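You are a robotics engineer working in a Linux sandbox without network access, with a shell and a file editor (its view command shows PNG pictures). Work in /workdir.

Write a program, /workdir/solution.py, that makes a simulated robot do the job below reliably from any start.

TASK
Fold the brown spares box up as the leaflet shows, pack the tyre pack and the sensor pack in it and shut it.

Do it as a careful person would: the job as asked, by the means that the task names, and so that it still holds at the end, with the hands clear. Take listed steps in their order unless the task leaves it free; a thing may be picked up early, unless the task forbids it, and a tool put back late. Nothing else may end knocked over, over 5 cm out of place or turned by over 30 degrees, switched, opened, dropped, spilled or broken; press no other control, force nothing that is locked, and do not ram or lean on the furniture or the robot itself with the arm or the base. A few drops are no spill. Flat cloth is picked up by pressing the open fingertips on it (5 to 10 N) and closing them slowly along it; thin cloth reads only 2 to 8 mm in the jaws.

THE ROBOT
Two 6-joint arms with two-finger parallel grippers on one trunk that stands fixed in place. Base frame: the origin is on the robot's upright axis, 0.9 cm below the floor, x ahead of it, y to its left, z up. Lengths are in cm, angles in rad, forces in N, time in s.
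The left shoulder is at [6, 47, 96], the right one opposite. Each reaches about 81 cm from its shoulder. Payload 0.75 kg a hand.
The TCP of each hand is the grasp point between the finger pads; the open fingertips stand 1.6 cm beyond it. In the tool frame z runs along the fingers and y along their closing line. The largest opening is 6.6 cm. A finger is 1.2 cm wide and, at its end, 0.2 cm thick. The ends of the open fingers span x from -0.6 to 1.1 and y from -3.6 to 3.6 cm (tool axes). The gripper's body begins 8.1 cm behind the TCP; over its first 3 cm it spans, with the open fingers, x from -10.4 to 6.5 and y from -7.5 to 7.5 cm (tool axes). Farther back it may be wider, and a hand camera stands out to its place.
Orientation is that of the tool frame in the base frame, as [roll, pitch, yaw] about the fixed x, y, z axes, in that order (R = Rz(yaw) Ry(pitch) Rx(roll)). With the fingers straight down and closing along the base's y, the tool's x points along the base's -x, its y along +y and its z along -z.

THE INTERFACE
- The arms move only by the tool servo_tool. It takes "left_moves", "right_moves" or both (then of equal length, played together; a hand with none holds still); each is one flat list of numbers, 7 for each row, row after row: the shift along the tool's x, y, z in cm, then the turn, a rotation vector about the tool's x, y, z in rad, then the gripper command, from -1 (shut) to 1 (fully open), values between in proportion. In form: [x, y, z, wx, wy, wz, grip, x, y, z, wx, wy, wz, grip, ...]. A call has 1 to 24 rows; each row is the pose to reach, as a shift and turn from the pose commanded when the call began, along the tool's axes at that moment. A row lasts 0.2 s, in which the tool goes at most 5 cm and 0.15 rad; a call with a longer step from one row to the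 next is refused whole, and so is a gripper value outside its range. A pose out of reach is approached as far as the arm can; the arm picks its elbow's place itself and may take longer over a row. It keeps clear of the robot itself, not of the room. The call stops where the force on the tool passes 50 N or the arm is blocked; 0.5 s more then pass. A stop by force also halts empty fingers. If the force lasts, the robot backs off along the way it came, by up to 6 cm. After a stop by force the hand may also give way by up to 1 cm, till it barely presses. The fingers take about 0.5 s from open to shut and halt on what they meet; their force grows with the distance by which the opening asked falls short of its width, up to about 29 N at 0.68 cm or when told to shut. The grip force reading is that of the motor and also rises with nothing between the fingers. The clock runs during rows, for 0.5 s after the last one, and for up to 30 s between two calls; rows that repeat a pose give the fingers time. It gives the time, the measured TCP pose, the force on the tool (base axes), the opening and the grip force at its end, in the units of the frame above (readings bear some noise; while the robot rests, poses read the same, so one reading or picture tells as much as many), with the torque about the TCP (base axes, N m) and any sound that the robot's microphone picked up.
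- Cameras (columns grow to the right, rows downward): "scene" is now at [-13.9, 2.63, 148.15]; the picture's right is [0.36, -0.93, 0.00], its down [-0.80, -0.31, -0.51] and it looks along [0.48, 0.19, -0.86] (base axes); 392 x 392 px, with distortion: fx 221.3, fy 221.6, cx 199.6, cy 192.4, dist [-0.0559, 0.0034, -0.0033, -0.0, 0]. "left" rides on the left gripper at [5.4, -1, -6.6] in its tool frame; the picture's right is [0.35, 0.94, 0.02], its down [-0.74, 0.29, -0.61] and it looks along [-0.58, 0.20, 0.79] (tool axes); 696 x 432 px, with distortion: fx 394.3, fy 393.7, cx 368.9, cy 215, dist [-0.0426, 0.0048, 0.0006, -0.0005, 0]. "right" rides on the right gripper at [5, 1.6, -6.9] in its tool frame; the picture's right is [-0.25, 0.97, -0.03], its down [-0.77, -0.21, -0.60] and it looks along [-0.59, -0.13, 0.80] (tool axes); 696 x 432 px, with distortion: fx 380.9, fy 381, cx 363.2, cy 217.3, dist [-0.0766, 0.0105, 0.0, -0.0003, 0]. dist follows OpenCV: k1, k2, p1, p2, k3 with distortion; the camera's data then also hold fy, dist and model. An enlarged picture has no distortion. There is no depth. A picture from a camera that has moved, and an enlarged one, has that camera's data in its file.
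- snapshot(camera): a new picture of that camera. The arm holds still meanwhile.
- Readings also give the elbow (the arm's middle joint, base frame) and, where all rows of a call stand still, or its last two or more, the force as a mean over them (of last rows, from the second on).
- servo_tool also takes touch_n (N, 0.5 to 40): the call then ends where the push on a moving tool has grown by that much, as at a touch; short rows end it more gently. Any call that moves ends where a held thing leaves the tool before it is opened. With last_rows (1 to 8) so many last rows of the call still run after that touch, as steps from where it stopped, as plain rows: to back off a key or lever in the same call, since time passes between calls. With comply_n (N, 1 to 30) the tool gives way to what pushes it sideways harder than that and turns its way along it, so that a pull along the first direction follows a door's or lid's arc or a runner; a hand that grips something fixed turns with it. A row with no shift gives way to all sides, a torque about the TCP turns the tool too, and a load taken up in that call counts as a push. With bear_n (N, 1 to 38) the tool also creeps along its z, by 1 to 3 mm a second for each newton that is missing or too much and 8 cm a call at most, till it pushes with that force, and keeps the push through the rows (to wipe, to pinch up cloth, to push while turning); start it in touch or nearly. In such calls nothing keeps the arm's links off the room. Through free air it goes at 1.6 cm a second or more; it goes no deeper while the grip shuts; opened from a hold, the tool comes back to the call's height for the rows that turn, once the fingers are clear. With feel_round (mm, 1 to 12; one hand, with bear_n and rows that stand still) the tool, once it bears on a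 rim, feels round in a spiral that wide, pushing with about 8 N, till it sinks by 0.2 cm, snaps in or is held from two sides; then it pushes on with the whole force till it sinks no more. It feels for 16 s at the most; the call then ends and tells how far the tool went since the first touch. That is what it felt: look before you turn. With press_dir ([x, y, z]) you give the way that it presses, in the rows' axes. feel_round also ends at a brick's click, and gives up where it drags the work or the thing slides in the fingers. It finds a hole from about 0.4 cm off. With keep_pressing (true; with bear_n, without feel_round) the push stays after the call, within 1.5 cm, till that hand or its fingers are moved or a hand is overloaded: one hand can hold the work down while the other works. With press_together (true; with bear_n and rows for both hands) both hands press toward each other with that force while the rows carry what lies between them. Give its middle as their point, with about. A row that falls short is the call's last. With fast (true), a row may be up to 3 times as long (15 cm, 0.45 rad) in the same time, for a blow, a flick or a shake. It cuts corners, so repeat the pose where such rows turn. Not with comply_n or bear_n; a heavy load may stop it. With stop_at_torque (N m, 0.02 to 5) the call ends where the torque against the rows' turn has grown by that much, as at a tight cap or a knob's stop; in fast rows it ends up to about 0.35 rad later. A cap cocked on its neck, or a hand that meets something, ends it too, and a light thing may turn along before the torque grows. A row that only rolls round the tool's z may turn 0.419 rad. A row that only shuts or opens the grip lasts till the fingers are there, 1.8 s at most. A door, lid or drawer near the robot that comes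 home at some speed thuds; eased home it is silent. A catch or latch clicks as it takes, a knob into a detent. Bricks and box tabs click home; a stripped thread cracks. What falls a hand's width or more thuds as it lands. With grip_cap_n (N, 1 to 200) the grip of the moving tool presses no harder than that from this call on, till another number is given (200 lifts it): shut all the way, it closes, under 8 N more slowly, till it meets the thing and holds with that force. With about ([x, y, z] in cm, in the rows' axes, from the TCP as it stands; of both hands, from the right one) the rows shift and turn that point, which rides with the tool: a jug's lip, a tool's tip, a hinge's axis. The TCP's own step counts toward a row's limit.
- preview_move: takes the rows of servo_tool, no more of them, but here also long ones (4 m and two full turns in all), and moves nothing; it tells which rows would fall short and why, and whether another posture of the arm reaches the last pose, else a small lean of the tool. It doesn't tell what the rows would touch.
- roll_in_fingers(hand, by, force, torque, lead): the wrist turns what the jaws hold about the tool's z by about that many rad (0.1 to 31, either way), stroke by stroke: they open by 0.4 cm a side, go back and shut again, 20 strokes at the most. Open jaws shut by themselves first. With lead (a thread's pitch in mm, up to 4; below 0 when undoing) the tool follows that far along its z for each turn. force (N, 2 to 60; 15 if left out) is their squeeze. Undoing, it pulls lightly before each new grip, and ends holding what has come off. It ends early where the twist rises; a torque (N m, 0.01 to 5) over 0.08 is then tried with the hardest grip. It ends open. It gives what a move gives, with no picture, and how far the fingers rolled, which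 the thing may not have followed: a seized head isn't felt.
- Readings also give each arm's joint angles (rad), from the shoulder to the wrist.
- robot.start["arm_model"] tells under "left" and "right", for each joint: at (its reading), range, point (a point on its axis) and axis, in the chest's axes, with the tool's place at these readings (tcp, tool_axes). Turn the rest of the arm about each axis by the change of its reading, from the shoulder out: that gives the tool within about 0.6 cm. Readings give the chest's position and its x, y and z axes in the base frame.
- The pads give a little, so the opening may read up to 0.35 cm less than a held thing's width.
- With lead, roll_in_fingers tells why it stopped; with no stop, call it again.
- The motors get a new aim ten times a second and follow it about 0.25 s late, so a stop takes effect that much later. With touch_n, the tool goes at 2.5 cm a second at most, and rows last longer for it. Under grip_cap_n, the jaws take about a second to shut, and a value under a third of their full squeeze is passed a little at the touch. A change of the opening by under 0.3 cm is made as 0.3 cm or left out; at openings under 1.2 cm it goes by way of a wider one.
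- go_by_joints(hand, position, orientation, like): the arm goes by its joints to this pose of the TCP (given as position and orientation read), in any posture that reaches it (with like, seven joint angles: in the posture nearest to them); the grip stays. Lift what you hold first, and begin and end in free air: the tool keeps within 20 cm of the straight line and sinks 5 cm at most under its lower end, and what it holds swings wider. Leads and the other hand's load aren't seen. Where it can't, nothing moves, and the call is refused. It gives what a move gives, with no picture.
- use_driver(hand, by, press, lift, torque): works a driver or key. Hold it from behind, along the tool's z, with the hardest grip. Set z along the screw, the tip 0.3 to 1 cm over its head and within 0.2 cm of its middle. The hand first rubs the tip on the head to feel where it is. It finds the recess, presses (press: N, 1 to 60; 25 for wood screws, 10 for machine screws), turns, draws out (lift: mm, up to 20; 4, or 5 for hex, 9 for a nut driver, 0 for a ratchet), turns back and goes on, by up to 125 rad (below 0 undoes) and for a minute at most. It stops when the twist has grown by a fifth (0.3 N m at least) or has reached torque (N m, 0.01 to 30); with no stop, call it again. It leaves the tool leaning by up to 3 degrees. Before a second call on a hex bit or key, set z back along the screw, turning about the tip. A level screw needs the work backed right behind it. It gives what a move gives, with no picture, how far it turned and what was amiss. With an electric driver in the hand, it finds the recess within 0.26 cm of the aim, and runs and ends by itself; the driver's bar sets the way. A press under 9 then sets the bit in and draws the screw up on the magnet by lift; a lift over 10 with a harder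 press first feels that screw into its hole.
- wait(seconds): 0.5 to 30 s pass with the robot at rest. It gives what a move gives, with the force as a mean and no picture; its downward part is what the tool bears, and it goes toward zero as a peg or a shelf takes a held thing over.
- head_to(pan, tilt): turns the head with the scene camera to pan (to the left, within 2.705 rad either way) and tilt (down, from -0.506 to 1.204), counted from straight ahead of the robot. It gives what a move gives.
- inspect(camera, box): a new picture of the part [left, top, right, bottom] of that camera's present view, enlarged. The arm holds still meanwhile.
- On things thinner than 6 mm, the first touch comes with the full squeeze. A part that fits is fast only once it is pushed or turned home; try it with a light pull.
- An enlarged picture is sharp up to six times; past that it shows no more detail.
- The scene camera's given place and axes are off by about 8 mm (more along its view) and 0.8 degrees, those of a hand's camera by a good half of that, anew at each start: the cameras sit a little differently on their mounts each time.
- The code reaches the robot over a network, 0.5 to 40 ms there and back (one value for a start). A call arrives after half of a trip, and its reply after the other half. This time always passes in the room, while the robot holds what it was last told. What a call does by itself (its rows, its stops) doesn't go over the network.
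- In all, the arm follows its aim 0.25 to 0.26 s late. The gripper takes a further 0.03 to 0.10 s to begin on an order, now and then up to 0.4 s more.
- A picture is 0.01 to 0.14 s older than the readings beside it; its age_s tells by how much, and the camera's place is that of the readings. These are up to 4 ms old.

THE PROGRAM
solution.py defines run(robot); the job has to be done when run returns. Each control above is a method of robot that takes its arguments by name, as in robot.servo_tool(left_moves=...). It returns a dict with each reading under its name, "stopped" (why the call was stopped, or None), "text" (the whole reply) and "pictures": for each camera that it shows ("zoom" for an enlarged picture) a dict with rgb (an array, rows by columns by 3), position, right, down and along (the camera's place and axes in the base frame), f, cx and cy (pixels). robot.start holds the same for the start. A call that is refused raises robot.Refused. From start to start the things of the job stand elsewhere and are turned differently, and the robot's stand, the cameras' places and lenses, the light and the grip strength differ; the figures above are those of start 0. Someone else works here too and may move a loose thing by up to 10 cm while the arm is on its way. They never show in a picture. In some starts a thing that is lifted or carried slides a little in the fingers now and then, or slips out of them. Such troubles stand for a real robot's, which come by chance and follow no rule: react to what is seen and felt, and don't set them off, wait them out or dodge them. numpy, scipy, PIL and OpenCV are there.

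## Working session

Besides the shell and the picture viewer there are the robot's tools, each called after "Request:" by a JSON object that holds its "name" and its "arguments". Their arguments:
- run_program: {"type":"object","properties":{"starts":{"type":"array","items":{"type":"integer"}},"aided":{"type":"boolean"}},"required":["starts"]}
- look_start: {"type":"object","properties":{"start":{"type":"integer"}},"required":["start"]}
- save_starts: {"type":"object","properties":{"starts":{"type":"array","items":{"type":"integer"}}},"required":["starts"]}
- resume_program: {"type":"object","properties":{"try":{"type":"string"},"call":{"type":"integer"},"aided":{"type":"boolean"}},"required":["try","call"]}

Start 0 reads:
t: 0.0
left_position: [44.23, 38.77, 106.68]
left_orientation: [3.136, -0.021, 3.141]
left_force: [-1.1, 0.3, -0.5]
left_moment: [-0.01, 0.02, 0.0]
left_width: 6.6
left_grasp_force: 0.0
left_joint angles: [0.211, 0.122, 0.0, 1.395, 0.0, 1.648, 0.209]
left_elbow: [15.41, 44.99, 124.98]
right_position: [38.96, -62.2, 103.34]
right_orientation: [3.133, -0.026, 3.14]
right_force: [1.0, -0.2, -0.6]
right_moment: [0.0, 0.05, -0.03]
right_width: 6.6
right_grasp_force: 0.0
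right_joint angles: [-0.429, 0.033, 0.0, 1.621, -0.003, 1.515, -0.429]
right_elbow: [12.31, -49.9, 125.78]
chest position: [-0.0, -0.01, 96.01]
chest axes: [[1.0, 0.0, 0.0], [0.0, 1.0, 0.0], [0.0, 0.0, 1.0]]
head pan, tilt: [0.37, 1.033]
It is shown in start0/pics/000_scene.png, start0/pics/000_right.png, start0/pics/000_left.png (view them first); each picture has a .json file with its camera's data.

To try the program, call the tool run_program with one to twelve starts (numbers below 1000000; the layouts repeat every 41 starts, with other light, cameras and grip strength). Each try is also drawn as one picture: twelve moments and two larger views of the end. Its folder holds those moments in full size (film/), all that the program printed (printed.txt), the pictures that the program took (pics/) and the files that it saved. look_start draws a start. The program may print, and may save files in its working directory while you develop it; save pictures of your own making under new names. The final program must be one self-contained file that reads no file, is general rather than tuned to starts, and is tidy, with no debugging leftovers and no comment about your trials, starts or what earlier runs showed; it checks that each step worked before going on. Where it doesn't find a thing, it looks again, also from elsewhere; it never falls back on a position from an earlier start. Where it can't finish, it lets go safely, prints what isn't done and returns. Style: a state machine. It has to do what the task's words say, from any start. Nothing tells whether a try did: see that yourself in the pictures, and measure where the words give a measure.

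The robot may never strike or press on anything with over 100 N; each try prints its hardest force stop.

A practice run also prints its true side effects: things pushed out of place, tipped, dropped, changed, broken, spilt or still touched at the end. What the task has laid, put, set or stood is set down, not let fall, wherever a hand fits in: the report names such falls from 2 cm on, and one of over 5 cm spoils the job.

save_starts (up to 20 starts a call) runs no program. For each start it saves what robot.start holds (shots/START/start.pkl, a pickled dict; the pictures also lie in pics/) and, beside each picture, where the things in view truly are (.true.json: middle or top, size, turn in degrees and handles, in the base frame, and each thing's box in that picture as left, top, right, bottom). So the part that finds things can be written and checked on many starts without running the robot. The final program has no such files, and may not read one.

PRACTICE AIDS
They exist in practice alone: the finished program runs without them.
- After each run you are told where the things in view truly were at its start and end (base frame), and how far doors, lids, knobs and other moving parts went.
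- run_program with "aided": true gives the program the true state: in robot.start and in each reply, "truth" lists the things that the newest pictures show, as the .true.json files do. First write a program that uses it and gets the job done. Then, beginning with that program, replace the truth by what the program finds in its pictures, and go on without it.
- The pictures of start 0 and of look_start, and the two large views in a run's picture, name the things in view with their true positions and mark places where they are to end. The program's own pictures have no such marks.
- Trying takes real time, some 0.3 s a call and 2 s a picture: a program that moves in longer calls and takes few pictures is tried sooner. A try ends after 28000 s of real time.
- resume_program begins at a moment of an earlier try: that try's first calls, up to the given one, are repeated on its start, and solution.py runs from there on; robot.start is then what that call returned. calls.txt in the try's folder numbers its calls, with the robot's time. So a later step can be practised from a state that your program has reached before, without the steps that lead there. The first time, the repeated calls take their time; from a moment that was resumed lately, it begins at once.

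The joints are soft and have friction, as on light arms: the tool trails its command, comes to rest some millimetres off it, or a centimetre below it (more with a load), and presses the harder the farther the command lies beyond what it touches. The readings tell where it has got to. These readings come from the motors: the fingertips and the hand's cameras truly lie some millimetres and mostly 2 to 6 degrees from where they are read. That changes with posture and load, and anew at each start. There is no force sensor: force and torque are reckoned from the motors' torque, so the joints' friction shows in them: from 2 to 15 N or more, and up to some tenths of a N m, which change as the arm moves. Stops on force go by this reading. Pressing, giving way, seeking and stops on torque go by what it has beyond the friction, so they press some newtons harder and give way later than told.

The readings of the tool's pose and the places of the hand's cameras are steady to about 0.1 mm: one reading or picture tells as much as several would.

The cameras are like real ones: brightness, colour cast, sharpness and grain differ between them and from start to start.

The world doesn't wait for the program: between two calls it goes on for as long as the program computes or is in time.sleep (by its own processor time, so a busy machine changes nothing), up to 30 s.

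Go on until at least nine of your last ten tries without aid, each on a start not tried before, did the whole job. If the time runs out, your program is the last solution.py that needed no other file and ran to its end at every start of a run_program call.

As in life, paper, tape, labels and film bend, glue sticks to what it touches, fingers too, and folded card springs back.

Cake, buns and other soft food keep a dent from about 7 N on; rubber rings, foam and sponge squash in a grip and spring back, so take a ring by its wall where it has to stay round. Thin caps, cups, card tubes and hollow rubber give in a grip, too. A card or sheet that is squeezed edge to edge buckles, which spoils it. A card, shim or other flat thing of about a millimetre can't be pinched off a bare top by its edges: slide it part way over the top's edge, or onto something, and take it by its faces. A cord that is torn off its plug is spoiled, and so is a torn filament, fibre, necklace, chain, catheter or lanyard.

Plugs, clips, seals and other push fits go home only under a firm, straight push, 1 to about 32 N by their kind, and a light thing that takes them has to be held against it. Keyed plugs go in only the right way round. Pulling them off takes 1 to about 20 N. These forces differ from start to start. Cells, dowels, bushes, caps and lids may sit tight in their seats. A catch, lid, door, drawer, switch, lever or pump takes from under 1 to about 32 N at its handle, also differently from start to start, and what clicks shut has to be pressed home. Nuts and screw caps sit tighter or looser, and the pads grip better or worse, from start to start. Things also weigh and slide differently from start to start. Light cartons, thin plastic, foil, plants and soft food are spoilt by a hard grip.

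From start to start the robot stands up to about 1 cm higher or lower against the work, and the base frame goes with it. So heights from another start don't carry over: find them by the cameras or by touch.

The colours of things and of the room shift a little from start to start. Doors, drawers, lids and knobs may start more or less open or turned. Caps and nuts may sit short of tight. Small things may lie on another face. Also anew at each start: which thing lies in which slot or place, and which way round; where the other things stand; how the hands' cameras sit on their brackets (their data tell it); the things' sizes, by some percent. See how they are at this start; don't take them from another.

```bash
cd /workdir; ls -laR . | head -100; cat start0/pics/*.json; nproc; free -g; python3 -V
```

```text
.:
total 16
drwxr-xr-x  4 agent agent 4096 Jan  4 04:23 .
drwxr-xr-x 22 root  root  4096 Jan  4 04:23 ..
drwxr-xr-x  2 agent agent 4096 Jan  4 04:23 pics
drwxr-xr-x  3 agent agent 4096 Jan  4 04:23 start0

./pics:
total 8
drwxr-xr-x 2 agent agent 4096 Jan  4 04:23 .
drwxr-xr-x 4 agent agent 4096 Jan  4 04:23 ..

./start0:
total 12
drwxr-xr-x 3 agent agent 4096 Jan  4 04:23 .
drwxr-xr-x 4 agent agent 4096 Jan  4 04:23 ..
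drwxr-xr-x 2 agent agent 4096 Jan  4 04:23 pics

./start0/pics:
total 1080
drwxr-xr-x 2 agent agent   4096 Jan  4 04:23 .
drwxr-xr-x 3 agent agent   4096 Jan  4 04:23 ..
-rw-r--r-- 1 agent agent    273 Jan  1  1970 000_left.json
-rw-r--r-- 1 agent agent 464450 Jan  1  1970 000_left.png
-rw-r--r-- 1 agent agent    273 Jan  1  1970 000_right.json
-rw-r--r-- 1 agent agent 362414 Jan  1  1970 000_right.png
-rw-r--r-- 1 agent agent    272 Jan  1  1970 000_scene.json
-rw-r--r-- 1 agent agent 250008 Jan  1  1970 000_scene.png
{"position": [39.1, 37.72, 113.32], "right": [-0.3486, 0.9372, -0.01], "down": [0.7506, 0.2856, 0.5958], "along": [0.5613, 0.2002, -0.8031], "f": 394.3, "cx": 368.9, "cy": 215.0, "fy": 393.7, "dist": [-0.0426, 0.0048, 0.0006, -0.0005, 0], "model": "radial", "age_s": 0.027}{"position": [34.14, -60.66, 110.23], "right": [0.2482, 0.9682, 0.031], "down": [0.7851, -0.2197, 0.5791], "along": [0.5675, -0.1194, -0.8147], "f": 380.9, "cx": 363.2, "cy": 217.3, "fy": 381.0, "dist": [-0.0766, 0.0105, 0.0, -0.0003, 0], "model": "radial", "age_s": 0.026}{"position": [-13.9, 2.63, 148.15], "right": [0.3615, -0.9324, 0.0], "down": [-0.8008, -0.3105, -0.5122], "along": [0.4776, 0.1852, -0.8589], "f": 221.3, "cx": 199.6, "cy": 192.4, "fy": 221.6, "dist": [-0.0559, 0.0034, -0.0033, -0.0, 0], "model": "radial", "age_s": 0.045}2
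               total        used        free      shared  buff/cache   available
Mem:               3           0           3           0           0           3
Swap:              0           0           0
Python 3.13.15
```

View /workdir/start0/pics/000_scene.png

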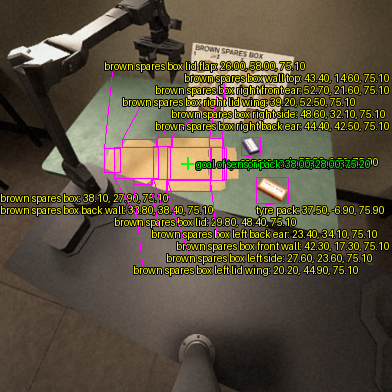

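View /workdir/start0/pics/000_right.png

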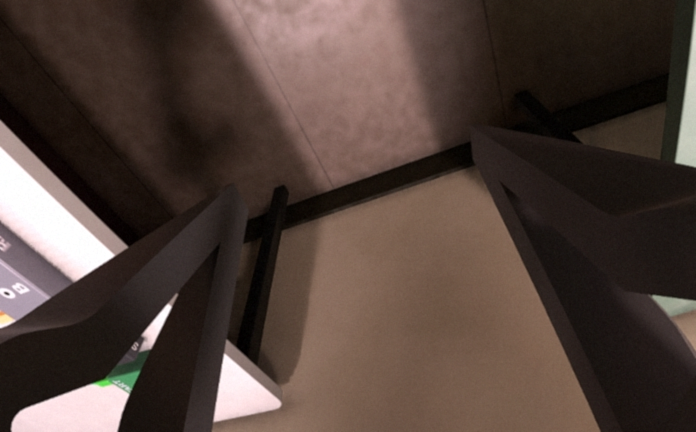

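View /workdir/start0/pics/000_left.png

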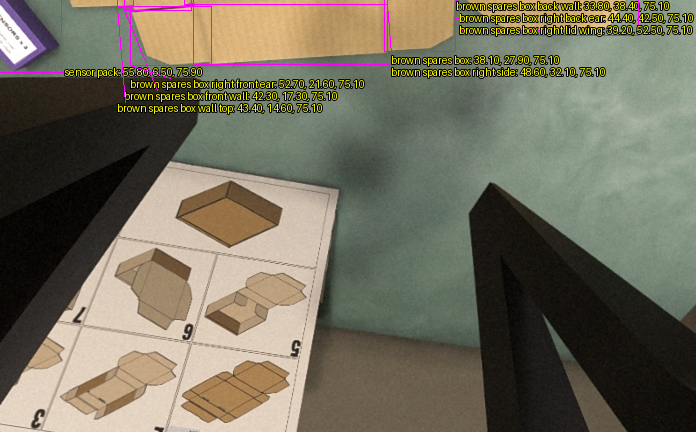

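Request:
{"name": "save_starts", "arguments": {"starts": [0,1,2,3,4,5,6,7,8,9,10,11,12,13,14,15,16,17,18,19]}}

```text
shots/0: start.pkl, pics/000_scene.true.json, pics/000_right.true.json, pics/000_left.true.json
shots/1: start.pkl, pics/000_scene.true.json, pics/000_right.true.json, pics/000_left.true.json
shots/2: start.pkl, pics/000_scene.true.json, pics/000_right.true.json, pics/000_left.true.json
shots/3: start.pkl, pics/000_scene.true.json, pics/000_right.true.json, pics/000_left.true.json
shots/4: start.pkl, pics/000_scene.true.json, pics/000_right.true.json, pics/000_left.true.json
shots/5: start.pkl, pics/000_scene.true.json, pics/000_right.true.json, pics/000_left.true.json
shots/6: start.pkl, pics/000_scene.true.json, pics/000_right.true.json, pics/000_left.true.json
shots/7: start.pkl, pics/000_scene.true.json, pics/000_right.true.json, pics/000_left.true.json
shots/8: start.pkl, pics/000_scene.true.json, pics/000_right.true.json, pics/000_left.true.json
shots/9: start.pkl, pics/000_scene.true.json, pics/000_right.true.json, pics/000_left.true.json
shots/10: start.pkl, pics/000_scene.true.json, pics/000_right.true.json, pics/000_left.true.json
shots/11: start.pkl, pics/000_scene.true.json, pics/000_right.true.json, pics/000_left.true.json
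shots/12: start.pkl, pics/000_scene.true.json, pics/000_right.true.json, pics/000_left.true.json
shots/13: start.pkl, pics/000_scene.true.json, pics/000_right.true.json, pics/000_left.true.json
shots/14: start.pkl, pics/000_scene.true.json, pics/000_right.true.json, pics/000_left.true.json
shots/15: start.pkl, pics/000_scene.true.json, pics/000_right.true.json, pics/000_left.true.json
shots/16: start.pkl, pics/000_scene.true.json, pics/000_right.true.json, pics/000_left.true.json
shots/17: start.pkl, pics/000_scene.true.json, pics/000_right.true.json, pics/000_left.true.json
shots/18: start.pkl, pics/000_scene.true.json, pics/000_right.true.json, pics/000_left.true.json
shots/19: start.pkl, pics/000_scene.true.json, pics/000_right.true.json, pics/000_left.true.json
```

```bash
cd /workdir; ls -R shots/0; cat shots/0/pics/000_scene.true.json; python3 -c "
import pickle,pprint
s=pickle.load(open('shots/0/start.pkl','rb'))
for k,v in s.items():
    if k!='pictures': print(k, v)
for k,v in s['pictures'].items():
    print(k,{a:(b if a!='rgb' else b.shape) for a,b in v.items()})
"; pip list 2>/dev/null
```

```text
shots/0:
pics
start.pkl

shots/0/pics:
000_left.json
000_left.png
000_left.true.json
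000_right.json
000_right.png
000_right.true.json
000_scene.json
000_scene.png
000_scene.true.json
{"time_s": 0.0, "things": [{"name": "brown spares box", "centre": [38.1, 27.9, 75.1], "size": [17.3, 17.3, 0.3], "yaw": 22.0, "tilt": 0, "foot_top_z": [74.9, 75.2], "box": [167, 147, 211, 180]}, {"name": "tyre pack", "centre": [37.5, -6.9, 75.9], "size": [10.3, 5.2, 1.9], "yaw": -103.0, "tilt": 0, "foot_top_z": [74.9, 76.9], "box": [256, 177, 288, 203]}, {"name": "brown spares box inside", "top": [38.0, 28.0, 75.2], "size": [14.6, 13.6], "yaw": 22.0}, {"name": "sensor pack", "centre": [55.8, 6.5, 75.9], "size": [7.5, 4.8, 1.9], "yaw": 43.0, "tilt": 0, "foot_top_z": [74.9, 76.9], "box": [241, 137, 260, 155]}, {"name": "brown spares box right back ear", "centre": [44.4, 42.5, 75.1], "handles": [[43.1, 44.5, 75.1]], "moves": "turns", "axis": [0.93, 0.37, 0.0], "pivot": [45.5, 39.8, 75.1], "now": 0.0, "shut_open": [90.0, 0.0], "box": [157, 137, 172, 146]}, {"name": "brown spares box right side", "centre": [48.6, 32.1, 75.1], "moves": "turns", "axis": [0.37, -0.93, 0.0], "pivot": [46.1, 31.1, 75.1], "now": -0.0, "shut_open": [90.0, 0.0], "box": [171, 137, 209, 147]}, {"name": "brown spares box back wall", "centre": [33.8, 38.4, 75.1], "moves": "turns", "axis": [0.93, 0.37, 0.0], "pivot": [34.8, 35.9, 75.1], "now": -0.0, "shut_open": [90.0, 0.0], "box": [153, 146, 170, 179]}, {"name": "brown spares box right lid wing", "centre": [39.2, 52.5, 75.1], "handles": [[40.3, 54.3, 75.1]], "moves": "turns", "axis": [0.37, -0.93, 0.0], "pivot": [37.4, 51.5, 75.1], "now": 0.0, "shut_open": [90.0, 0.0], "box": [122, 139, 156, 147]}, {"name": "brown spares box lid", "centre": [29.8, 48.4, 75.1], "moves": "turns", "axis": [0.93, 0.37, 0.0], "pivot": [32.9, 40.8, 75.1], "now": 0.0, "shut_open":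 [90.0, 0.0], "box": [114, 147, 158, 178]}, {"name": "brown spares box right front ear", "centre": [52.7, 21.6, 75.1], "handles": [[53.2, 19.4, 75.1]], "moves": "turns", "axis": [-0.93, -0.37, 0.0], "pivot": [51.7, 24.4, 75.1], "now": -0.0, "shut_open": [90.0, 0.0], "box": [209, 138, 223, 147]}, {"name": "brown spares box left back ear", "centre": [23.4, 34.1, 75.1], "handles": [[23.5, 36.6, 75.1]], "moves": "turns", "axis": [0.93, 0.37, 0.0], "pivot": [24.4, 31.3, 75.1], "now": 0.0, "shut_open": [90.0, 0.0], "box": [151, 179, 167, 191]}, {"name": "brown spares box front wall", "centre": [42.3, 17.3, 75.1], "moves": "turns", "axis": [-0.93, -0.37, 0.0], "pivot": [41.3, 19.8, 75.1], "now": -0.0, "shut_open": [90.0, 0.0], "box": [210, 147, 224, 180]}, {"name": "brown spares box left side", "centre": [27.6, 23.6, 75.1], "moves": "turns", "axis": [-0.37, 0.93, 0.0], "pivot": [30.0, 24.6, 75.1], "now": 0.0, "shut_open": [90.0, 0.0], "box": [166, 179, 210, 191]}, {"name": "brown spares box wall top", "centre": [43.4, 14.6, 75.1], "moves": "turns", "axis": [-0.93, -0.37, 0.0], "pivot": [43.3, 14.9, 75.1], "now": -0.0, "shut_open": [90.0, 0.0], "box": [222, 148, 226, 179]}, {"name": "brown spares box left lid wing", "centre": [20.2, 44.9, 75.1], "handles": [[18.2, 45.4, 75.1]], "moves": "turns", "axis": [-0.37, 0.93, 0.0], "pivot": [22.2, 45.4, 75.1], "now": 0.0, "shut_open": [90.0, 0.0], "box": [133, 178, 152, 184]}, {"name": "brown spares box lid flap", "centre": [26.0, 58.0, 75.1], "handles": [[25.4, 59.4, 75.1]], "moves": "turns", "axis": [0.93, 0.37, 0.0], "pivot": [26.8, 55.9, 75.1], "now": 0.0, "shut_open": [90.0, 0.0], "box": [104, 148, 120, 172]}]}stopped None
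text t: 0.0
left_position: [44.23, 38.77, 106.68]
left_orientation: [3.136, -0.021, 3.141]
left_force: [-1.1, 0.3, -0.5]
left_moment: [-0.01, 0.02, 0.0]
left_width: 6.6
left_grasp_force: 0.0
left_joint angles: [0.211, 0.122, 0.0, 1.395, 0.0, 1.648, 0.209]
left_elbow: [15.41, 44.99, 124.98]
right_position: [38.96, -62.2, 103.34]
right_orientation: [3.133, -0.026, 3.14]
right_force: [1.0, -0.2, -0.6]
right_moment: [0.0, 0.05, -0.03]
right_width: 6.6
right_grasp_force: 0.0
right_joint angles: [-0.429, 0.033, 0.0, 1.621, -0.003, 1.515, -0.429]
right_elbow: [12.31, -49.9, 125.78]
chest position: [-0.0, -0.01, 96.01]
chest axes: [[1.0, 0.0, 0.0], [0.0, 1.0, 0.0], [0.0, 0.0, 1.0]]
head pan, tilt: [0.37, 1.033]
t 0.0
left_position [44.23, 38.77, 106.68]
left_orientation [3.136, -0.021, 3.141]
left_force [-1.1, 0.3, -0.5]
left_moment [-0.01, 0.02, 0.0]
left_width 6.6
left_grasp_force 0.0
left_joint angles [0.211, 0.122, 0.0, 1.395, 0.0, 1.648, 0.209]
left_elbow [15.41, 44.99, 124.98]
right_position [38.96, -62.2, 103.34]
right_orientation [3.133, -0.026, 3.14]
right_force [1.0, -0.2, -0.6]
right_moment [0.0, 0.05, -0.03]
right_width 6.6
right_grasp_force 0.0
right_joint angles [-0.429, 0.033, 0.0, 1.621, -0.003, 1.515, -0.429]
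right_elbow [12.31, -49.9, 125.78]
chest position [-0.0, -0.01, 96.01]
chest axes [[1.0, 0.0, 0.0], [0.0, 1.0, 0.0], [0.0, 0.0, 1.0]]
head pan, tilt [0.37, 1.033]
arm_model {'left': {'at': [0.21171, 0.12287, 0.0, 1.39382, -0.00052, 1.64707, 0.21014], 'range': [[-3.05433, 3.05433], [-1.81514, 1.22173], [0.0, 0.0], [0.03491, 3.10669], [-3.05433, 3.05433], [-1.8326, 2.19911], [-3.05433, 3.05433]], 'point': [[6.0, 47.0, -4.8], [6.0, 47.0, 0.0], [6.0, 47.0, 0.0], [15.37, 44.98, 29.04], [34.9, 40.79, 30.13], [44.66, 38.69, 30.67], [44.43, 38.74, 20.19]], 'axis': [[0.0, 0.0, -1.0], [0.2102, 0.9777, 0.0], [0.0, 0.0, 0.0], [0.2102, 0.9777, 0.0], [-0.9762, 0.2099, -0.0541], [0.2102, 0.9777, 0.0005], [0.0216, -0.0052, 0.9998]], 'slides': [False, False, False, False, False, False, False], 'tcp': [44.24, 38.79, 10.7], 'tool_axes': [[-0.9998, 0.0008, 0.0208], [0.0009, 1.0, 0.0052], [-0.0208, 0.0052, -0.9998]]}, 'right': {'at': [-0.43005, 0.03264, 0.0, 1.62159, -0.00279, 1.51477, -0.42865], 'range': [[-3.05433, 3.05433], [-1.81514, 1.22173], [0.0, 0.0], [0.03491, 3.10669], [-3.05433, 3.05433], [-1.8326, 2.19911], [-3.05433, 3.05433]], 'point': [[6.0, -47.0, -4.81], [6.0, -47.0, 0.0], [6.0, -47.0, 0.0], [12.3, -49.89, 29.79], [30.41, -58.2, 28.12], [39.47, -62.36, 27.29], [39.2, -62.26, 16.82]], 'axis': [[0.0, 0.0, 1.0], [0.417, 0.9089, 0.0], [0.0, 0.0, 0.0], [0.417, 0.9089, 0.0], [0.9058, -0.4155, -0.0833], [0.4168, 0.909, -0.0027], [-0.0261, 0.009, -0.9996]], 'slides': [False, False, False, False, False, False, False], 'tcp': [38.96, -62.18, 7.32], 'tool_axes': [[-0.9997, 0.0019, 0.0253], [0.0022, 1.0, 0.0089], [-0.0253, 0.009, -0.9996]]}}
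scene {'position': array([-13.9 ,   2.63, 148.15]), 'right': array([ 0.3615, -0.9324,  0.    ]), 'down': array([-0.8008, -0.3105, -0.5122]), 'along': array([ 0.4776,  0.1852, -0.8589]), 'f': 221.3, 'cx': 199.6, 'cy': 192.4, 'fy': 221.6, 'dist': array([-0.0559,  0.0034, -0.0033, -0.    ,  0.    ]), 'model': 'radial', 'age_s': 0.045, 'rgb': (392, 392, 3)}
right {'position': array([ 34.14, -60.66, 110.23]), 'right': array([0.2482, 0.9682, 0.031 ]), 'down': array([ 0.7851, -0.2197,  0.5791]), 'along': array([ 0.5675, -0.1194, -0.8147]), 'f': 380.9, 'cx': 363.2, 'cy': 217.3, 'fy': 381.0, 'dist': array([-0.0766,  0.0105,  0.    , -0.0003,  0.    ]), 'model': 'radial', 'age_s': 0.026, 'rgb': (432, 696, 3)}
left {'position': array([ 39.1 ,  37.72, 113.32]), 'right': array([-0.3486,  0.9372, -0.01  ]), 'down': array([0.7506, 0.2856, 0.5958]), 'along': array([ 0.5613,  0.2002, -0.8031]), 'f': 394.3, 'cx': 368.9, 'cy': 215.0, 'fy': 393.7, 'dist': array([-0.0426,  0.0048,  0.0006, -0.0005,  0.    ]), 'model': 'radial', 'age_s': 0.027, 'rgb': (432, 696, 3)}
```

```bash
cd /workdir; python3 -c "
from PIL import Image
import numpy as np
W=Image.new('RGB',(392*5,392*4))
for i in range(20):
    W.paste(Image.open(f'shots/{i}/pics/000_scene.png'),(392*(i%5),392*(i//5)))
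W.save('/tmp/all.png')
"
```

```text
(no output)
```

View /tmp/all.png

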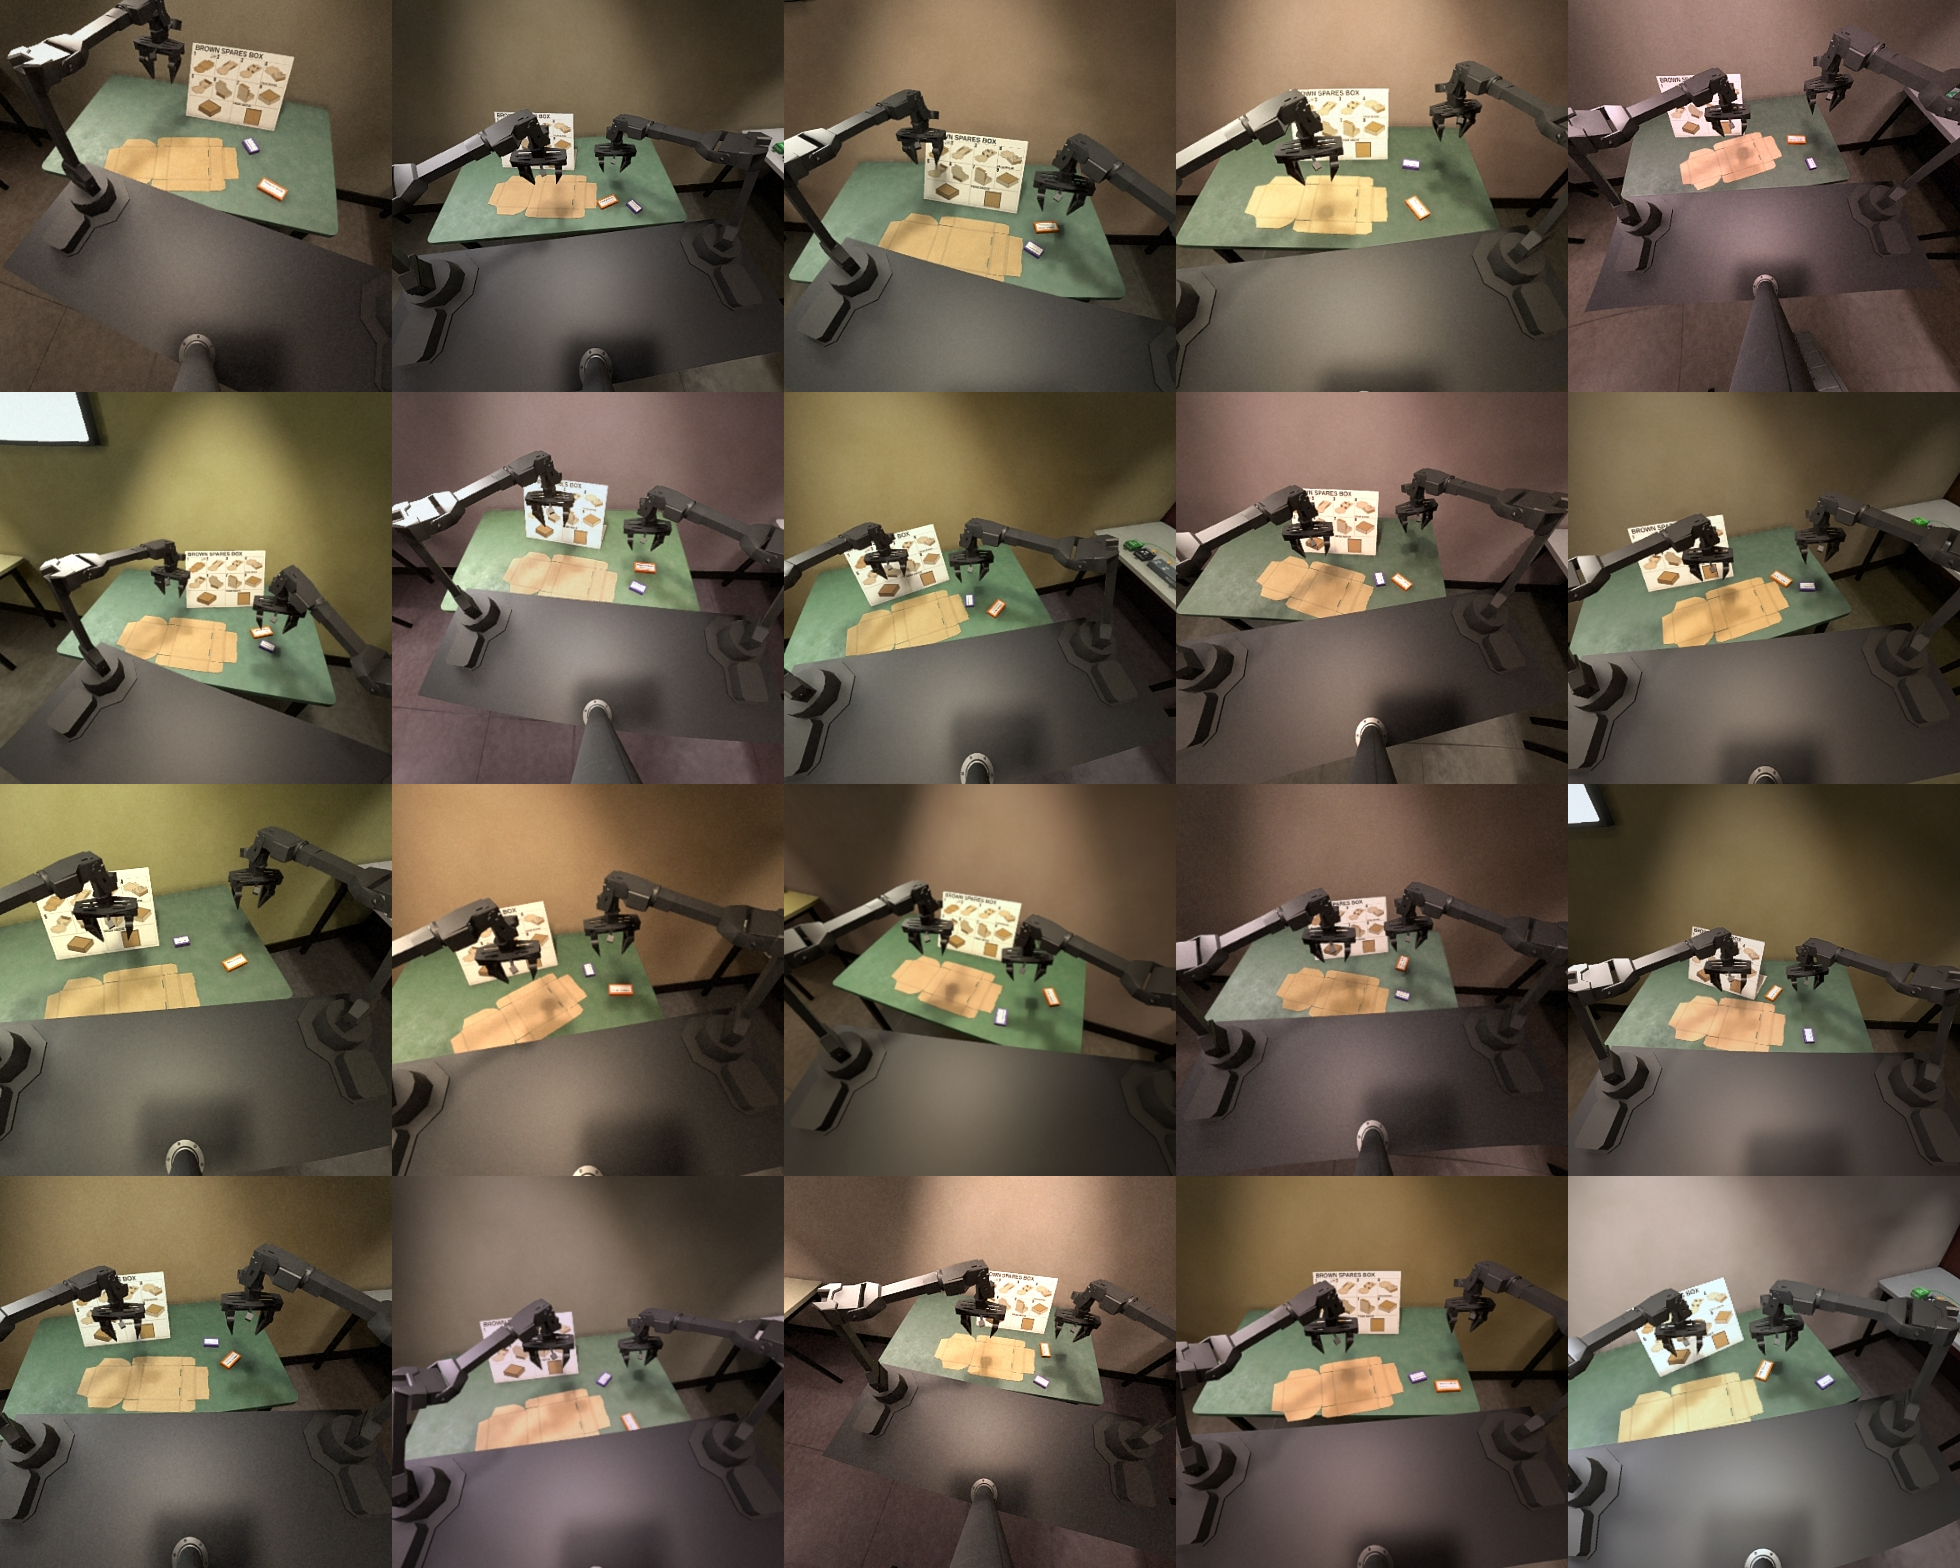

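```bash
cd /workdir; python3 -c "
import json,pickle
for i in range(20):
    T={}
    for c in ('scene','left','right'):
        for t in json.load(open(f'shots/{i}/pics/000_{c}.true.json'))['things']: T[t['name']]=t
    s=pickle.load(open(f'shots/{i}/start.pkl','rb'))
    b=T['brown spares box']
    print(i,b['centre'],b['size'],b['yaw'],T['brown spares box inside']['size'] if 'brown spares box inside' in T else None,'|',[(T[n]['centre'],T[n]['size'],T[n]['yaw']) for n in ('tyre pack','sensor pack') if n in T], s['pictures']['scene']['position'], s['pictures']['scene']['f'])
    print('    ',[n for n in T if not n.startswith('brown') and 'pack' not in n], s['left_position'],s['right_position'],s['chest position'])
"
cat > solution.py <<'E'
import numpy as np
def run(robot):
    r=robot.inspect(camera='scene',box=[180,30,305,140])
    print(r['text'])
    r=robot.inspect(camera='scene',box=[185,45,245,105])
    r=robot.inspect(camera='scene',box=[235,50,295,110])
    r=robot.inspect(camera='scene',box=[185,75,245,135])
    r=robot.inspect(camera='scene',box=[225,80,285,140])
    r=robot.inspect(camera='scene',box=[95,120,250,210])
    r=robot.inspect(camera='scene',box=[180,130,250,200])
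    print({k:v for k,v in r['pictures']['zoom'].items() if k!='rgb'}, r['pictures']['zoom']['rgb'].shape)
    print(r.get('truth'))
E
```

```text
0 [38.1, 27.9, 75.1] [17.3, 17.3, 0.3] 22.0 [14.6, 13.6] | [([37.5, -6.9, 75.9], [10.3, 5.2, 1.9], -103.0), ([55.8, 6.5, 75.9], [7.5, 4.8, 1.9], 43.0)] [-13.9    2.63 148.15] 221.3
     [] [44.23, 38.77, 106.68] [38.96, -62.2, 103.34] [-0.0, -0.01, 96.01]
1 [46.5, 9.9, 74.0] [17.3, 17.3, 0.3] -9.0 [14.6, 13.6] | [([38.0, -14.6, 74.7], [9.6, 4.9, 1.8], -71.0), ([33.5, -27.1, 74.7], [7.0, 4.5, 1.7], -150.0)] [-12.69  -1.07 149.03] 182.0
     [] [27.34, 9.61, 107.05] [38.62, -15.52, 97.65] [0.0, -0.02, 96.01]
2 [30.7, 18.8, 75.0] [17.3, 17.3, 0.3] 6.0 [14.6, 13.6] | [([48.1, -8.4, 75.7], [9.1, 4.7, 1.7], 109.0), ([36.5, -4.9, 75.8], [6.6, 4.2, 1.9], 66.0)] [-12.39   2.48 149.83] 225.4
     ['spares box leaflet'] [41.04, 35.43, 105.17] [34.65, -6.11, 101.45] [-0.0, 0.01, 96.0]
3 [42.1, 2.9, 75.0] [17.3, 17.3, 0.3] -10.0 [14.6, 13.6] | [([34.6, -28.0, 75.7], [9.7, 4.9, 1.7], -159.0), ([57.8, -31.5, 75.8], [7.4, 4.8, 1.8], 72.0)] [-12.53  -1.24 149.27] 230.5
     [] [28.34, 5.72, 105.23] [42.63, -35.99, 103.35] [0.01, -0.01, 96.0]
4 [43.3, 7.8, 74.1] [17.3, 17.3, 0.3] 16.0 [14.6, 13.6] | [([51.6, -22.8, 74.8], [10.3, 5.3, 1.8], 84.0), ([34.7, -28.2, 74.8], [6.5, 4.2, 1.7], -169.0)] [-14.31  -0.49 147.37] 162.1
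     [] [33.9, 9.87, 100.64] [38.31, -24.68, 105.54] [0.0, 0.01, 95.99]
5 [38.3, 27.9, 74.4] [17.3, 17.3, 0.3] 14.0 [14.6, 13.6] | [([55.2, -0.5, 75.1], [9.7, 5.0, 1.7], -55.0), ([48.1, -4.3, 75.1], [6.6, 4.2, 1.7], 80.0)] [-12.14   3.38 150.75] 200.9
     [] [40.84, 37.65, 99.16] [35.07, -1.79, 101.94] [0.0, 0.01, 96.0]
6 [31.9, 16.6, 74.8] [17.3, 17.3, 0.3] -5.0 [14.6, 13.6] | [([42.4, -17.1, 75.6], [10.2, 5.2, 1.9], -90.0), ([30.7, -13.5, 75.6], [6.9, 4.5, 1.9], -113.0)] [-13.56   0.81 148.04] 183.6
     ['spares box leaflet'] [36.13, 21.04, 104.76] [33.62, -10.44, 99.17] [0.01, -0.0, 96.01]
7 [35.3, 15.5, 74.2] [17.3, 17.3, 0.3] 11.0 [14.6, 13.6] | [([34.1, -19.6, 74.9], [9.6, 4.9, 1.7], 132.0), ([41.0, -7.2, 75.0], [6.7, 4.3, 1.7], -6.0)] [-12.66  -1.5  149.16] 177.7
     ['spares box leaflet'] [43.44, 22.16, 96.87] [34.35, -7.64, 99.09] [-0.01, -0.02, 95.99]
8 [35.6, 9.8, 74.6] [17.3, 17.3, 0.3] -29.0 [14.6, 13.6] | [([33.0, -24.8, 75.4], [9.2, 4.7, 1.8], -146.0), ([36.4, -14.9, 75.4], [6.9, 4.4, 1.9], -180.0)] [-13.4   -1.46 148.31] 186.7
     [] [34.18, 8.88, 100.21] [42.32, -29.15, 98.68] [-0.0, 0.01, 96.01]
9 [38.7, 4.1, 74.6] [17.3, 17.3, 0.3] 15.0 [14.6, 13.6] | [([52.1, -16.0, 75.3], [10.5, 5.3, 1.7], 43.0), ([45.8, -27.7, 75.4], [7.5, 4.8, 1.9], 82.0)] [-12.34  -0.94 149.46] 197.4
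     [] [33.44, 11.41, 100.64] [34.94, -22.91, 104.24] [-0.01, 0.0, 96.0]
10 [27.5, 10.9, 73.6] [17.3, 17.3, 0.3] 4.0 [14.6, 13.6] | [([39.8, -25.6, 74.3], [9.3, 4.7, 1.7], -67.0), ([52.7, -5.4, 74.4], [6.5, 4.2, 1.9], 99.0)] [-13.22  -0.71 148.38] 232.4
     ['spares box leaflet'] [32.46, 14.14, 101.6] [43.33, -25.99, 100.49] [-0.0, 0.0, 95.99]
11 [37.3, 11.6, 74.1] [17.3, 17.3, 0.3] 26.0 [14.6, 13.6] | [([38.8, -24.8, 74.9], [10.2, 5.2, 1.8], 79.0), ([53.3, -13.0, 74.9], [7.4, 4.7, 1.8], -177.0)] [-12.68  -1.4  149.1 ] 205.6
     [] [26.73, 11.22, 105.97] [31.5, -16.02, 106.46] [0.03, -0.03, 96.0]
12 [49.3, 21.4, 73.3] [17.3, 17.3, 0.3] -15.0 [14.6, 13.6] | [([47.6, -21.9, 74.0], [9.3, 4.7, 1.8], 15.0), ([34.5, -0.1, 74.0], [7.6, 4.9, 1.7], 176.0)] [-12.36   1.16 149.48] 208.8
     [] [37.04, 24.49, 105.93] [34.54, -6.13, 99.66] [-0.01, -0.0, 95.99]
13 [32.4, 9.2, 73.2] [17.3, 17.3, 0.3] -16.0 [14.6, 13.6] | [([50.4, -21.5, 74.0], [9.6, 4.9, 1.9], -26.0), ([30.5, -18.0, 73.9], [6.7, 4.3, 1.8], 65.0)] [-12.73  -0.56 148.91] 180.3
     [] [27.44, 9.15, 106.23] [31.82, -15.22, 105.11] [0.01, 0.01, 96.01]
14 [35.5, 11.8, 73.5] [17.3, 17.3, 0.3] -8.0 [14.6, 13.6] | [([54.0, -3.7, 74.2], [9.8, 5.0, 1.8], 147.0), ([29.5, -18.6, 74.2], [6.7, 4.3, 1.7], -178.0)] [-11.84   0.21 150.14] 188.9
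     [] [32.97, 12.64, 101.67] [38.83, -14.84, 95.88] [0.0, -0.02, 95.99]
15 [36.1, 11.3, 75.0] [17.3, 17.3, 0.3] -2.0 [14.6, 13.6] | [([46.7, -19.3, 75.7], [9.5, 4.8, 1.7], 137.0), ([57.9, -11.5, 75.8], [7.2, 4.6, 1.8], 85.0)] [-1.2780e+01  5.0000e-02  1.4883e+02] 208.4
     [] [36.88, 19.68, 101.34] [31.47, -16.14, 107.82] [-0.01, -0.01, 95.99]
16 [31.4, 7.1, 73.5] [17.3, 17.3, 0.3] 5.0 [14.6, 13.6] | [([24.4, -21.5, 74.2], [9.1, 4.6, 1.8], 13.0), ([49.6, -15.2, 74.3], [7.3, 4.7, 1.9], 137.0)] [-12.28  -1.12 149.59] 202.0
     ['spares box leaflet'] [34.83, 5.58, 103.07] [37.84, -24.93, 96.43] [0.0, 0.0, 96.02]
17 [41.1, 6.8, 74.9] [17.3, 17.3, 0.3] 3.0 [14.6, 13.6] | [([51.0, -18.3, 75.6], [9.3, 4.7, 1.7], 11.0), ([30.1, -17.4, 75.6], [6.9, 4.5, 1.8], -112.0)] [-13.77   1.55 147.96] 163.4
     [] [26.35, 12.1, 106.49] [36.93, -19.39, 101.58] [-0.01, 0.01, 95.98]
18 [39.9, 3.4, 74.7] [17.3, 17.3, 0.3] 6.0 [14.6, 13.6] | [([34.4, -36.0, 75.5], [10.2, 5.2, 1.8], -93.0), ([40.4, -24.4, 75.4], [7.1, 4.5, 1.7], 104.0)] [-12.64  -0.76 149.05] 213.4
     [] [34.53, 7.56, 102.62] [39.53, -34.99, 103.32] [0.01, 0.02, 96.0]
19 [31.2, 11.1, 73.9] [17.3, 17.3, 0.3] 5.0 [14.6, 13.6] | [([43.9, -13.5, 74.6], [10.1, 5.1, 1.7], -33.0), ([33.2, -37.3, 74.6], [7.2, 4.6, 1.7], 112.0)] [-12.64  -1.51 149.18] 220.1
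     ['spares box leaflet'] [39.47, 13.35, 97.28] [32.11, -14.64, 100.8] [-0.01, -0.01, 95.99]
```

Request:
{"name": "run_program", "arguments": {"starts": [0], "aided": true}}

```text
start 0: the program ran to its end; ended at 0 s after 7 calls; force stops 0; side effects: none; picture: runs/002_start0/film.png
truly, at the start (base frame, cm): brown spares box middle [38.1, 27.9, 75.1], turned 22.0 degrees; tyre pack middle [37.5, -6.9, 75.9], turned -103.0 degrees; brown spares box inside top [38.0, 28.0, 75.2], turned 22.0 degrees; sensor pack middle [55.8, 6.5, 75.9], turned 43.0 degrees; brown spares box right back ear middle [44.4, 42.5, 75.1], turned to 0.0 degrees (shut 90.0, open 0.0); brown spares box right side middle [48.6, 32.1, 75.1], turned to -0.0 degrees (shut 90.0, open 0.0); brown spares box back wall middle [33.8, 38.4, 75.1], turned to -0.0 degrees (shut 90.0, open 0.0); brown spares box right lid wing middle [39.2, 52.5, 75.1], turned to 0.0 degrees (shut 90.0, open 0.0); brown spares box lid middle [29.8, 48.4, 75.1], turned to 0.0 degrees (shut 90.0, open 0.0); brown spares box right front ear middle [52.7, 21.6, 75.1], turned to -0.0 degrees (shut 90.0, open 0.0); brown spares box left back ear middle [23.4, 34.1, 75.1], turned to 0.0 degrees (shut 90.0, open 0.0); brown spares box front wall middle [42.3, 17.3, 75.1], turned to -0.0 degrees (shut 90.0, open 0.0); brown spares box left side middle [27.6, 23.6, 75.1], turned to 0.0 degrees (shut 90.0, open 0.0); brown spares box wall top middle [43.4, 14.6, 75.1], turned to -0.0 degrees (shut 90.0, open 0.0); brown spares box left lid wing middle [20.2, 44.9, 75.1], turned to 0.0 degrees (shut 90.0, open 0.0); brown spares box lid flap middle [26.0, 58.0, 75.1], turned to 0.0 degrees (shut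 90.0, open 0.0)
truly, at the end (base frame, cm): brown spares box middle [38.1, 27.9, 75.1], turned 22.0 degrees; tyre pack middle [37.5, -6.9, 75.9], turned -103.0 degrees; brown spares box inside top [38.0, 28.0, 75.2], turned 22.0 degrees; sensor pack middle [55.8, 6.5, 75.9], turned 43.0 degrees; brown spares box right back ear middle [44.4, 42.5, 75.1], turned to 0.0 degrees (shut 90.0, open 0.0); brown spares box right side middle [48.6, 32.1, 75.1], turned to -0.0 degrees (shut 90.0, open 0.0); brown spares box back wall middle [33.8, 38.4, 75.1], turned to -0.0 degrees (shut 90.0, open 0.0); brown spares box right lid wing middle [39.2, 52.5, 75.1], turned to 0.0 degrees (shut 90.0, open 0.0); brown spares box lid middle [29.8, 48.4, 75.1], turned to 0.0 degrees (shut 90.0, open 0.0); brown spares box right front ear middle [52.7, 21.6, 75.1], turned to -0.0 degrees (shut 90.0, open 0.0); brown spares box left back ear middle [23.4, 34.1, 75.1], turned to 0.0 degrees (shut 90.0, open 0.0); brown spares box front wall middle [42.3, 17.3, 75.1], turned to -0.0 degrees (shut 90.0, open 0.0); brown spares box left side middle [27.6, 23.6, 75.1], turned to 0.0 degrees (shut 90.0, open 0.0); brown spares box wall top middle [43.4, 14.6, 75.1], turned to -0.0 degrees (shut 90.0, open 0.0); brown spares box left lid wing middle [20.2, 44.9, 75.1], turned to 0.0 degrees (shut 90.0, open 0.0); brown spares box lid flap middle [26.0, 58.0, 75.1], turned to 0.0 degrees (shut 90.0, open 0.0)
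truly, parts that move: brown spares box right back ear turns from 90 (shut) to 0 (open) degrees: 0 at the start, 0 to 0 on the way, 0 at the end; brown spares box right side turns from 90 (shut) to 0 (open) degrees: -0 at the start, -0 to -0 on the way, -0 at the end; brown spares box back wall turns from 90 (shut) to 0 (open) degrees: -0 at the start, -0 to -0 on the way, -0 at the end; brown spares box right lid wing turns from 90 (shut) to 0 (open) degrees: 0 at the start, 0 to 0 on the way, 0 at the end; brown spares box lid turns from 90 (shut) to 0 (open) degrees: 0 at the start, 0 to 0 on the way, 0 at the end; brown spares box right front ear turns from 90 (shut) to 0 (open) degrees: -0 at the start, -0 to -0 on the way, -0 at the end; brown spares box left back ear turns from 90 (shut) to 0 (open) degrees: 0 at the start, 0 to 0 on the way, 0 at the end; brown spares box front wall turns from 90 (shut) to 0 (open) degrees: -0 at the start, -0 to -0 on the way, -0 at the end
75.9], 'size': [7.5, 4.8, 1.9], 'yaw': 43.0, 'tilt': 0, 'foot_top_z': [74.9, 76.9]}, {'name': 'brown spares box right back ear', 'centre': [44.4, 42.5, 75.1], 'handles': [[43.1, 44.5, 75.1]], 'moves': 'turns', 'axis': [0.93, 0.37, 0.0], 'pivot': [45.5, 39.8, 75.1], 'now': 0.0, 'shut_open': [90.0, 0.0]}, {'name': 'brown spares box right side', 'centre': [48.6, 32.1, 75.1], 'moves': 'turns', 'axis': [0.37, -0.93, 0.0], 'pivot': [46.1, 31.1, 75.1], 'now': -0.0, 'shut_open': [90.0, 0.0]}, {'name': 'brown spares box back wall', 'centre': [33.8, 38.4, 75.1], 'moves': 'turns', 'axis': [0.93, 0.37, 0.0], 'pivot': [34.8, 35.9, 75.1], 'now': -0.0, 'shut_open': [90.0, 0.0]}, {'name': 'brown spares box right lid wing', 'centre': [39.2, 52.5, 75.1], 'handles': [[40.3, 54.3, 75.1]], 'moves': 'turns', 'axis':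 [0.37, -0.93, 0.0], 'pivot': [37.4, 51.5, 75.1], 'now': 0.0, 'shut_open': [90.0, 0.0]}, {'name': 'brown spares box lid', 'centre': [29.8, 48.4, 75.1], 'moves': 'turns', 'axis': [0.93, 0.37, 0.0], 'pivot': [32.9, 40.8, 75.1], 'now': 0.0, 'shut_open': [90.0, 0.0]}, {'name': 'brown spares box right front ear', 'centre': [52.7, 21.6, 75.1], 'handles': [[53.2, 19.4, 75.1]], 'moves': 'turns', 'axis': [-0.93, -0.37, 0.0], 'pivot': [51.7, 24.4, 75.1], 'now': -0.0, 'shut_open': [90.0, 0.0]}, {'name': 'brown spares box left back ear', 'centre': [23.4, 34.1, 75.1], 'handles': [[23.5, 36.6, 75.1]], 'moves': 'turns', 'axis': [0.93, 0.37, 0.0], 'pivot': [24.4, 31.3, 75.1], 'now': 0.0, 'shut_open': [90.0, 0.0]}, {'name': 'brown spares box front wall', 'centre': [42.3, 17.3, 75.1], 'moves': 'turns', 'axis': [-0.93, -0.37, 0.0], 'pivot': [41.3, 19.8, 75.1], 'now': -0.0, 'shut_open': [90.0, 0.0]}, {'name': 'brown spares box left side', 'centre': [27.6, 23.6, 75.1], 'moves': 'turns', 'axis': [-0.37, 0.93, 0.0], 'pivot': [30.0, 24.6, 75.1], 'now': 0.0, 'shut_open': [90.0, 0.0]}, {'name': 'brown spares box wall top', 'centre': [43.4, 14.6, 75.1], 'moves': 'turns', 'axis': [-0.93, -0.37, 0.0], 'pivot': [43.3, 14.9, 75.1], 'now': -0.0, 'shut_open': [90.0, 0.0]}, {'name': 'brown spares box left lid wing', 'centre': [20.2, 44.9, 75.1], 'handles': [[18.2, 45.4, 75.1]], 'moves': 'turns', 'axis': [-0.37, 0.93, 0.0], 'pivot': [22.2, 45.4, 75.1], 'now': 0.0, 'shut_open': [90.0, 0.0]}, {'name': 'brown spares box lid flap', 'centre': [26.0, 58.0, 75.1], 'handles': [[25.4, 59.4, 75.1]], 'moves': 'turns', 'axis': [0.93, 0.37, 0.0], 'pivot': [26.8, 55.9, 75.1], 'now': 0.0, 'shut_open': [90.0, 0.0]}]
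```

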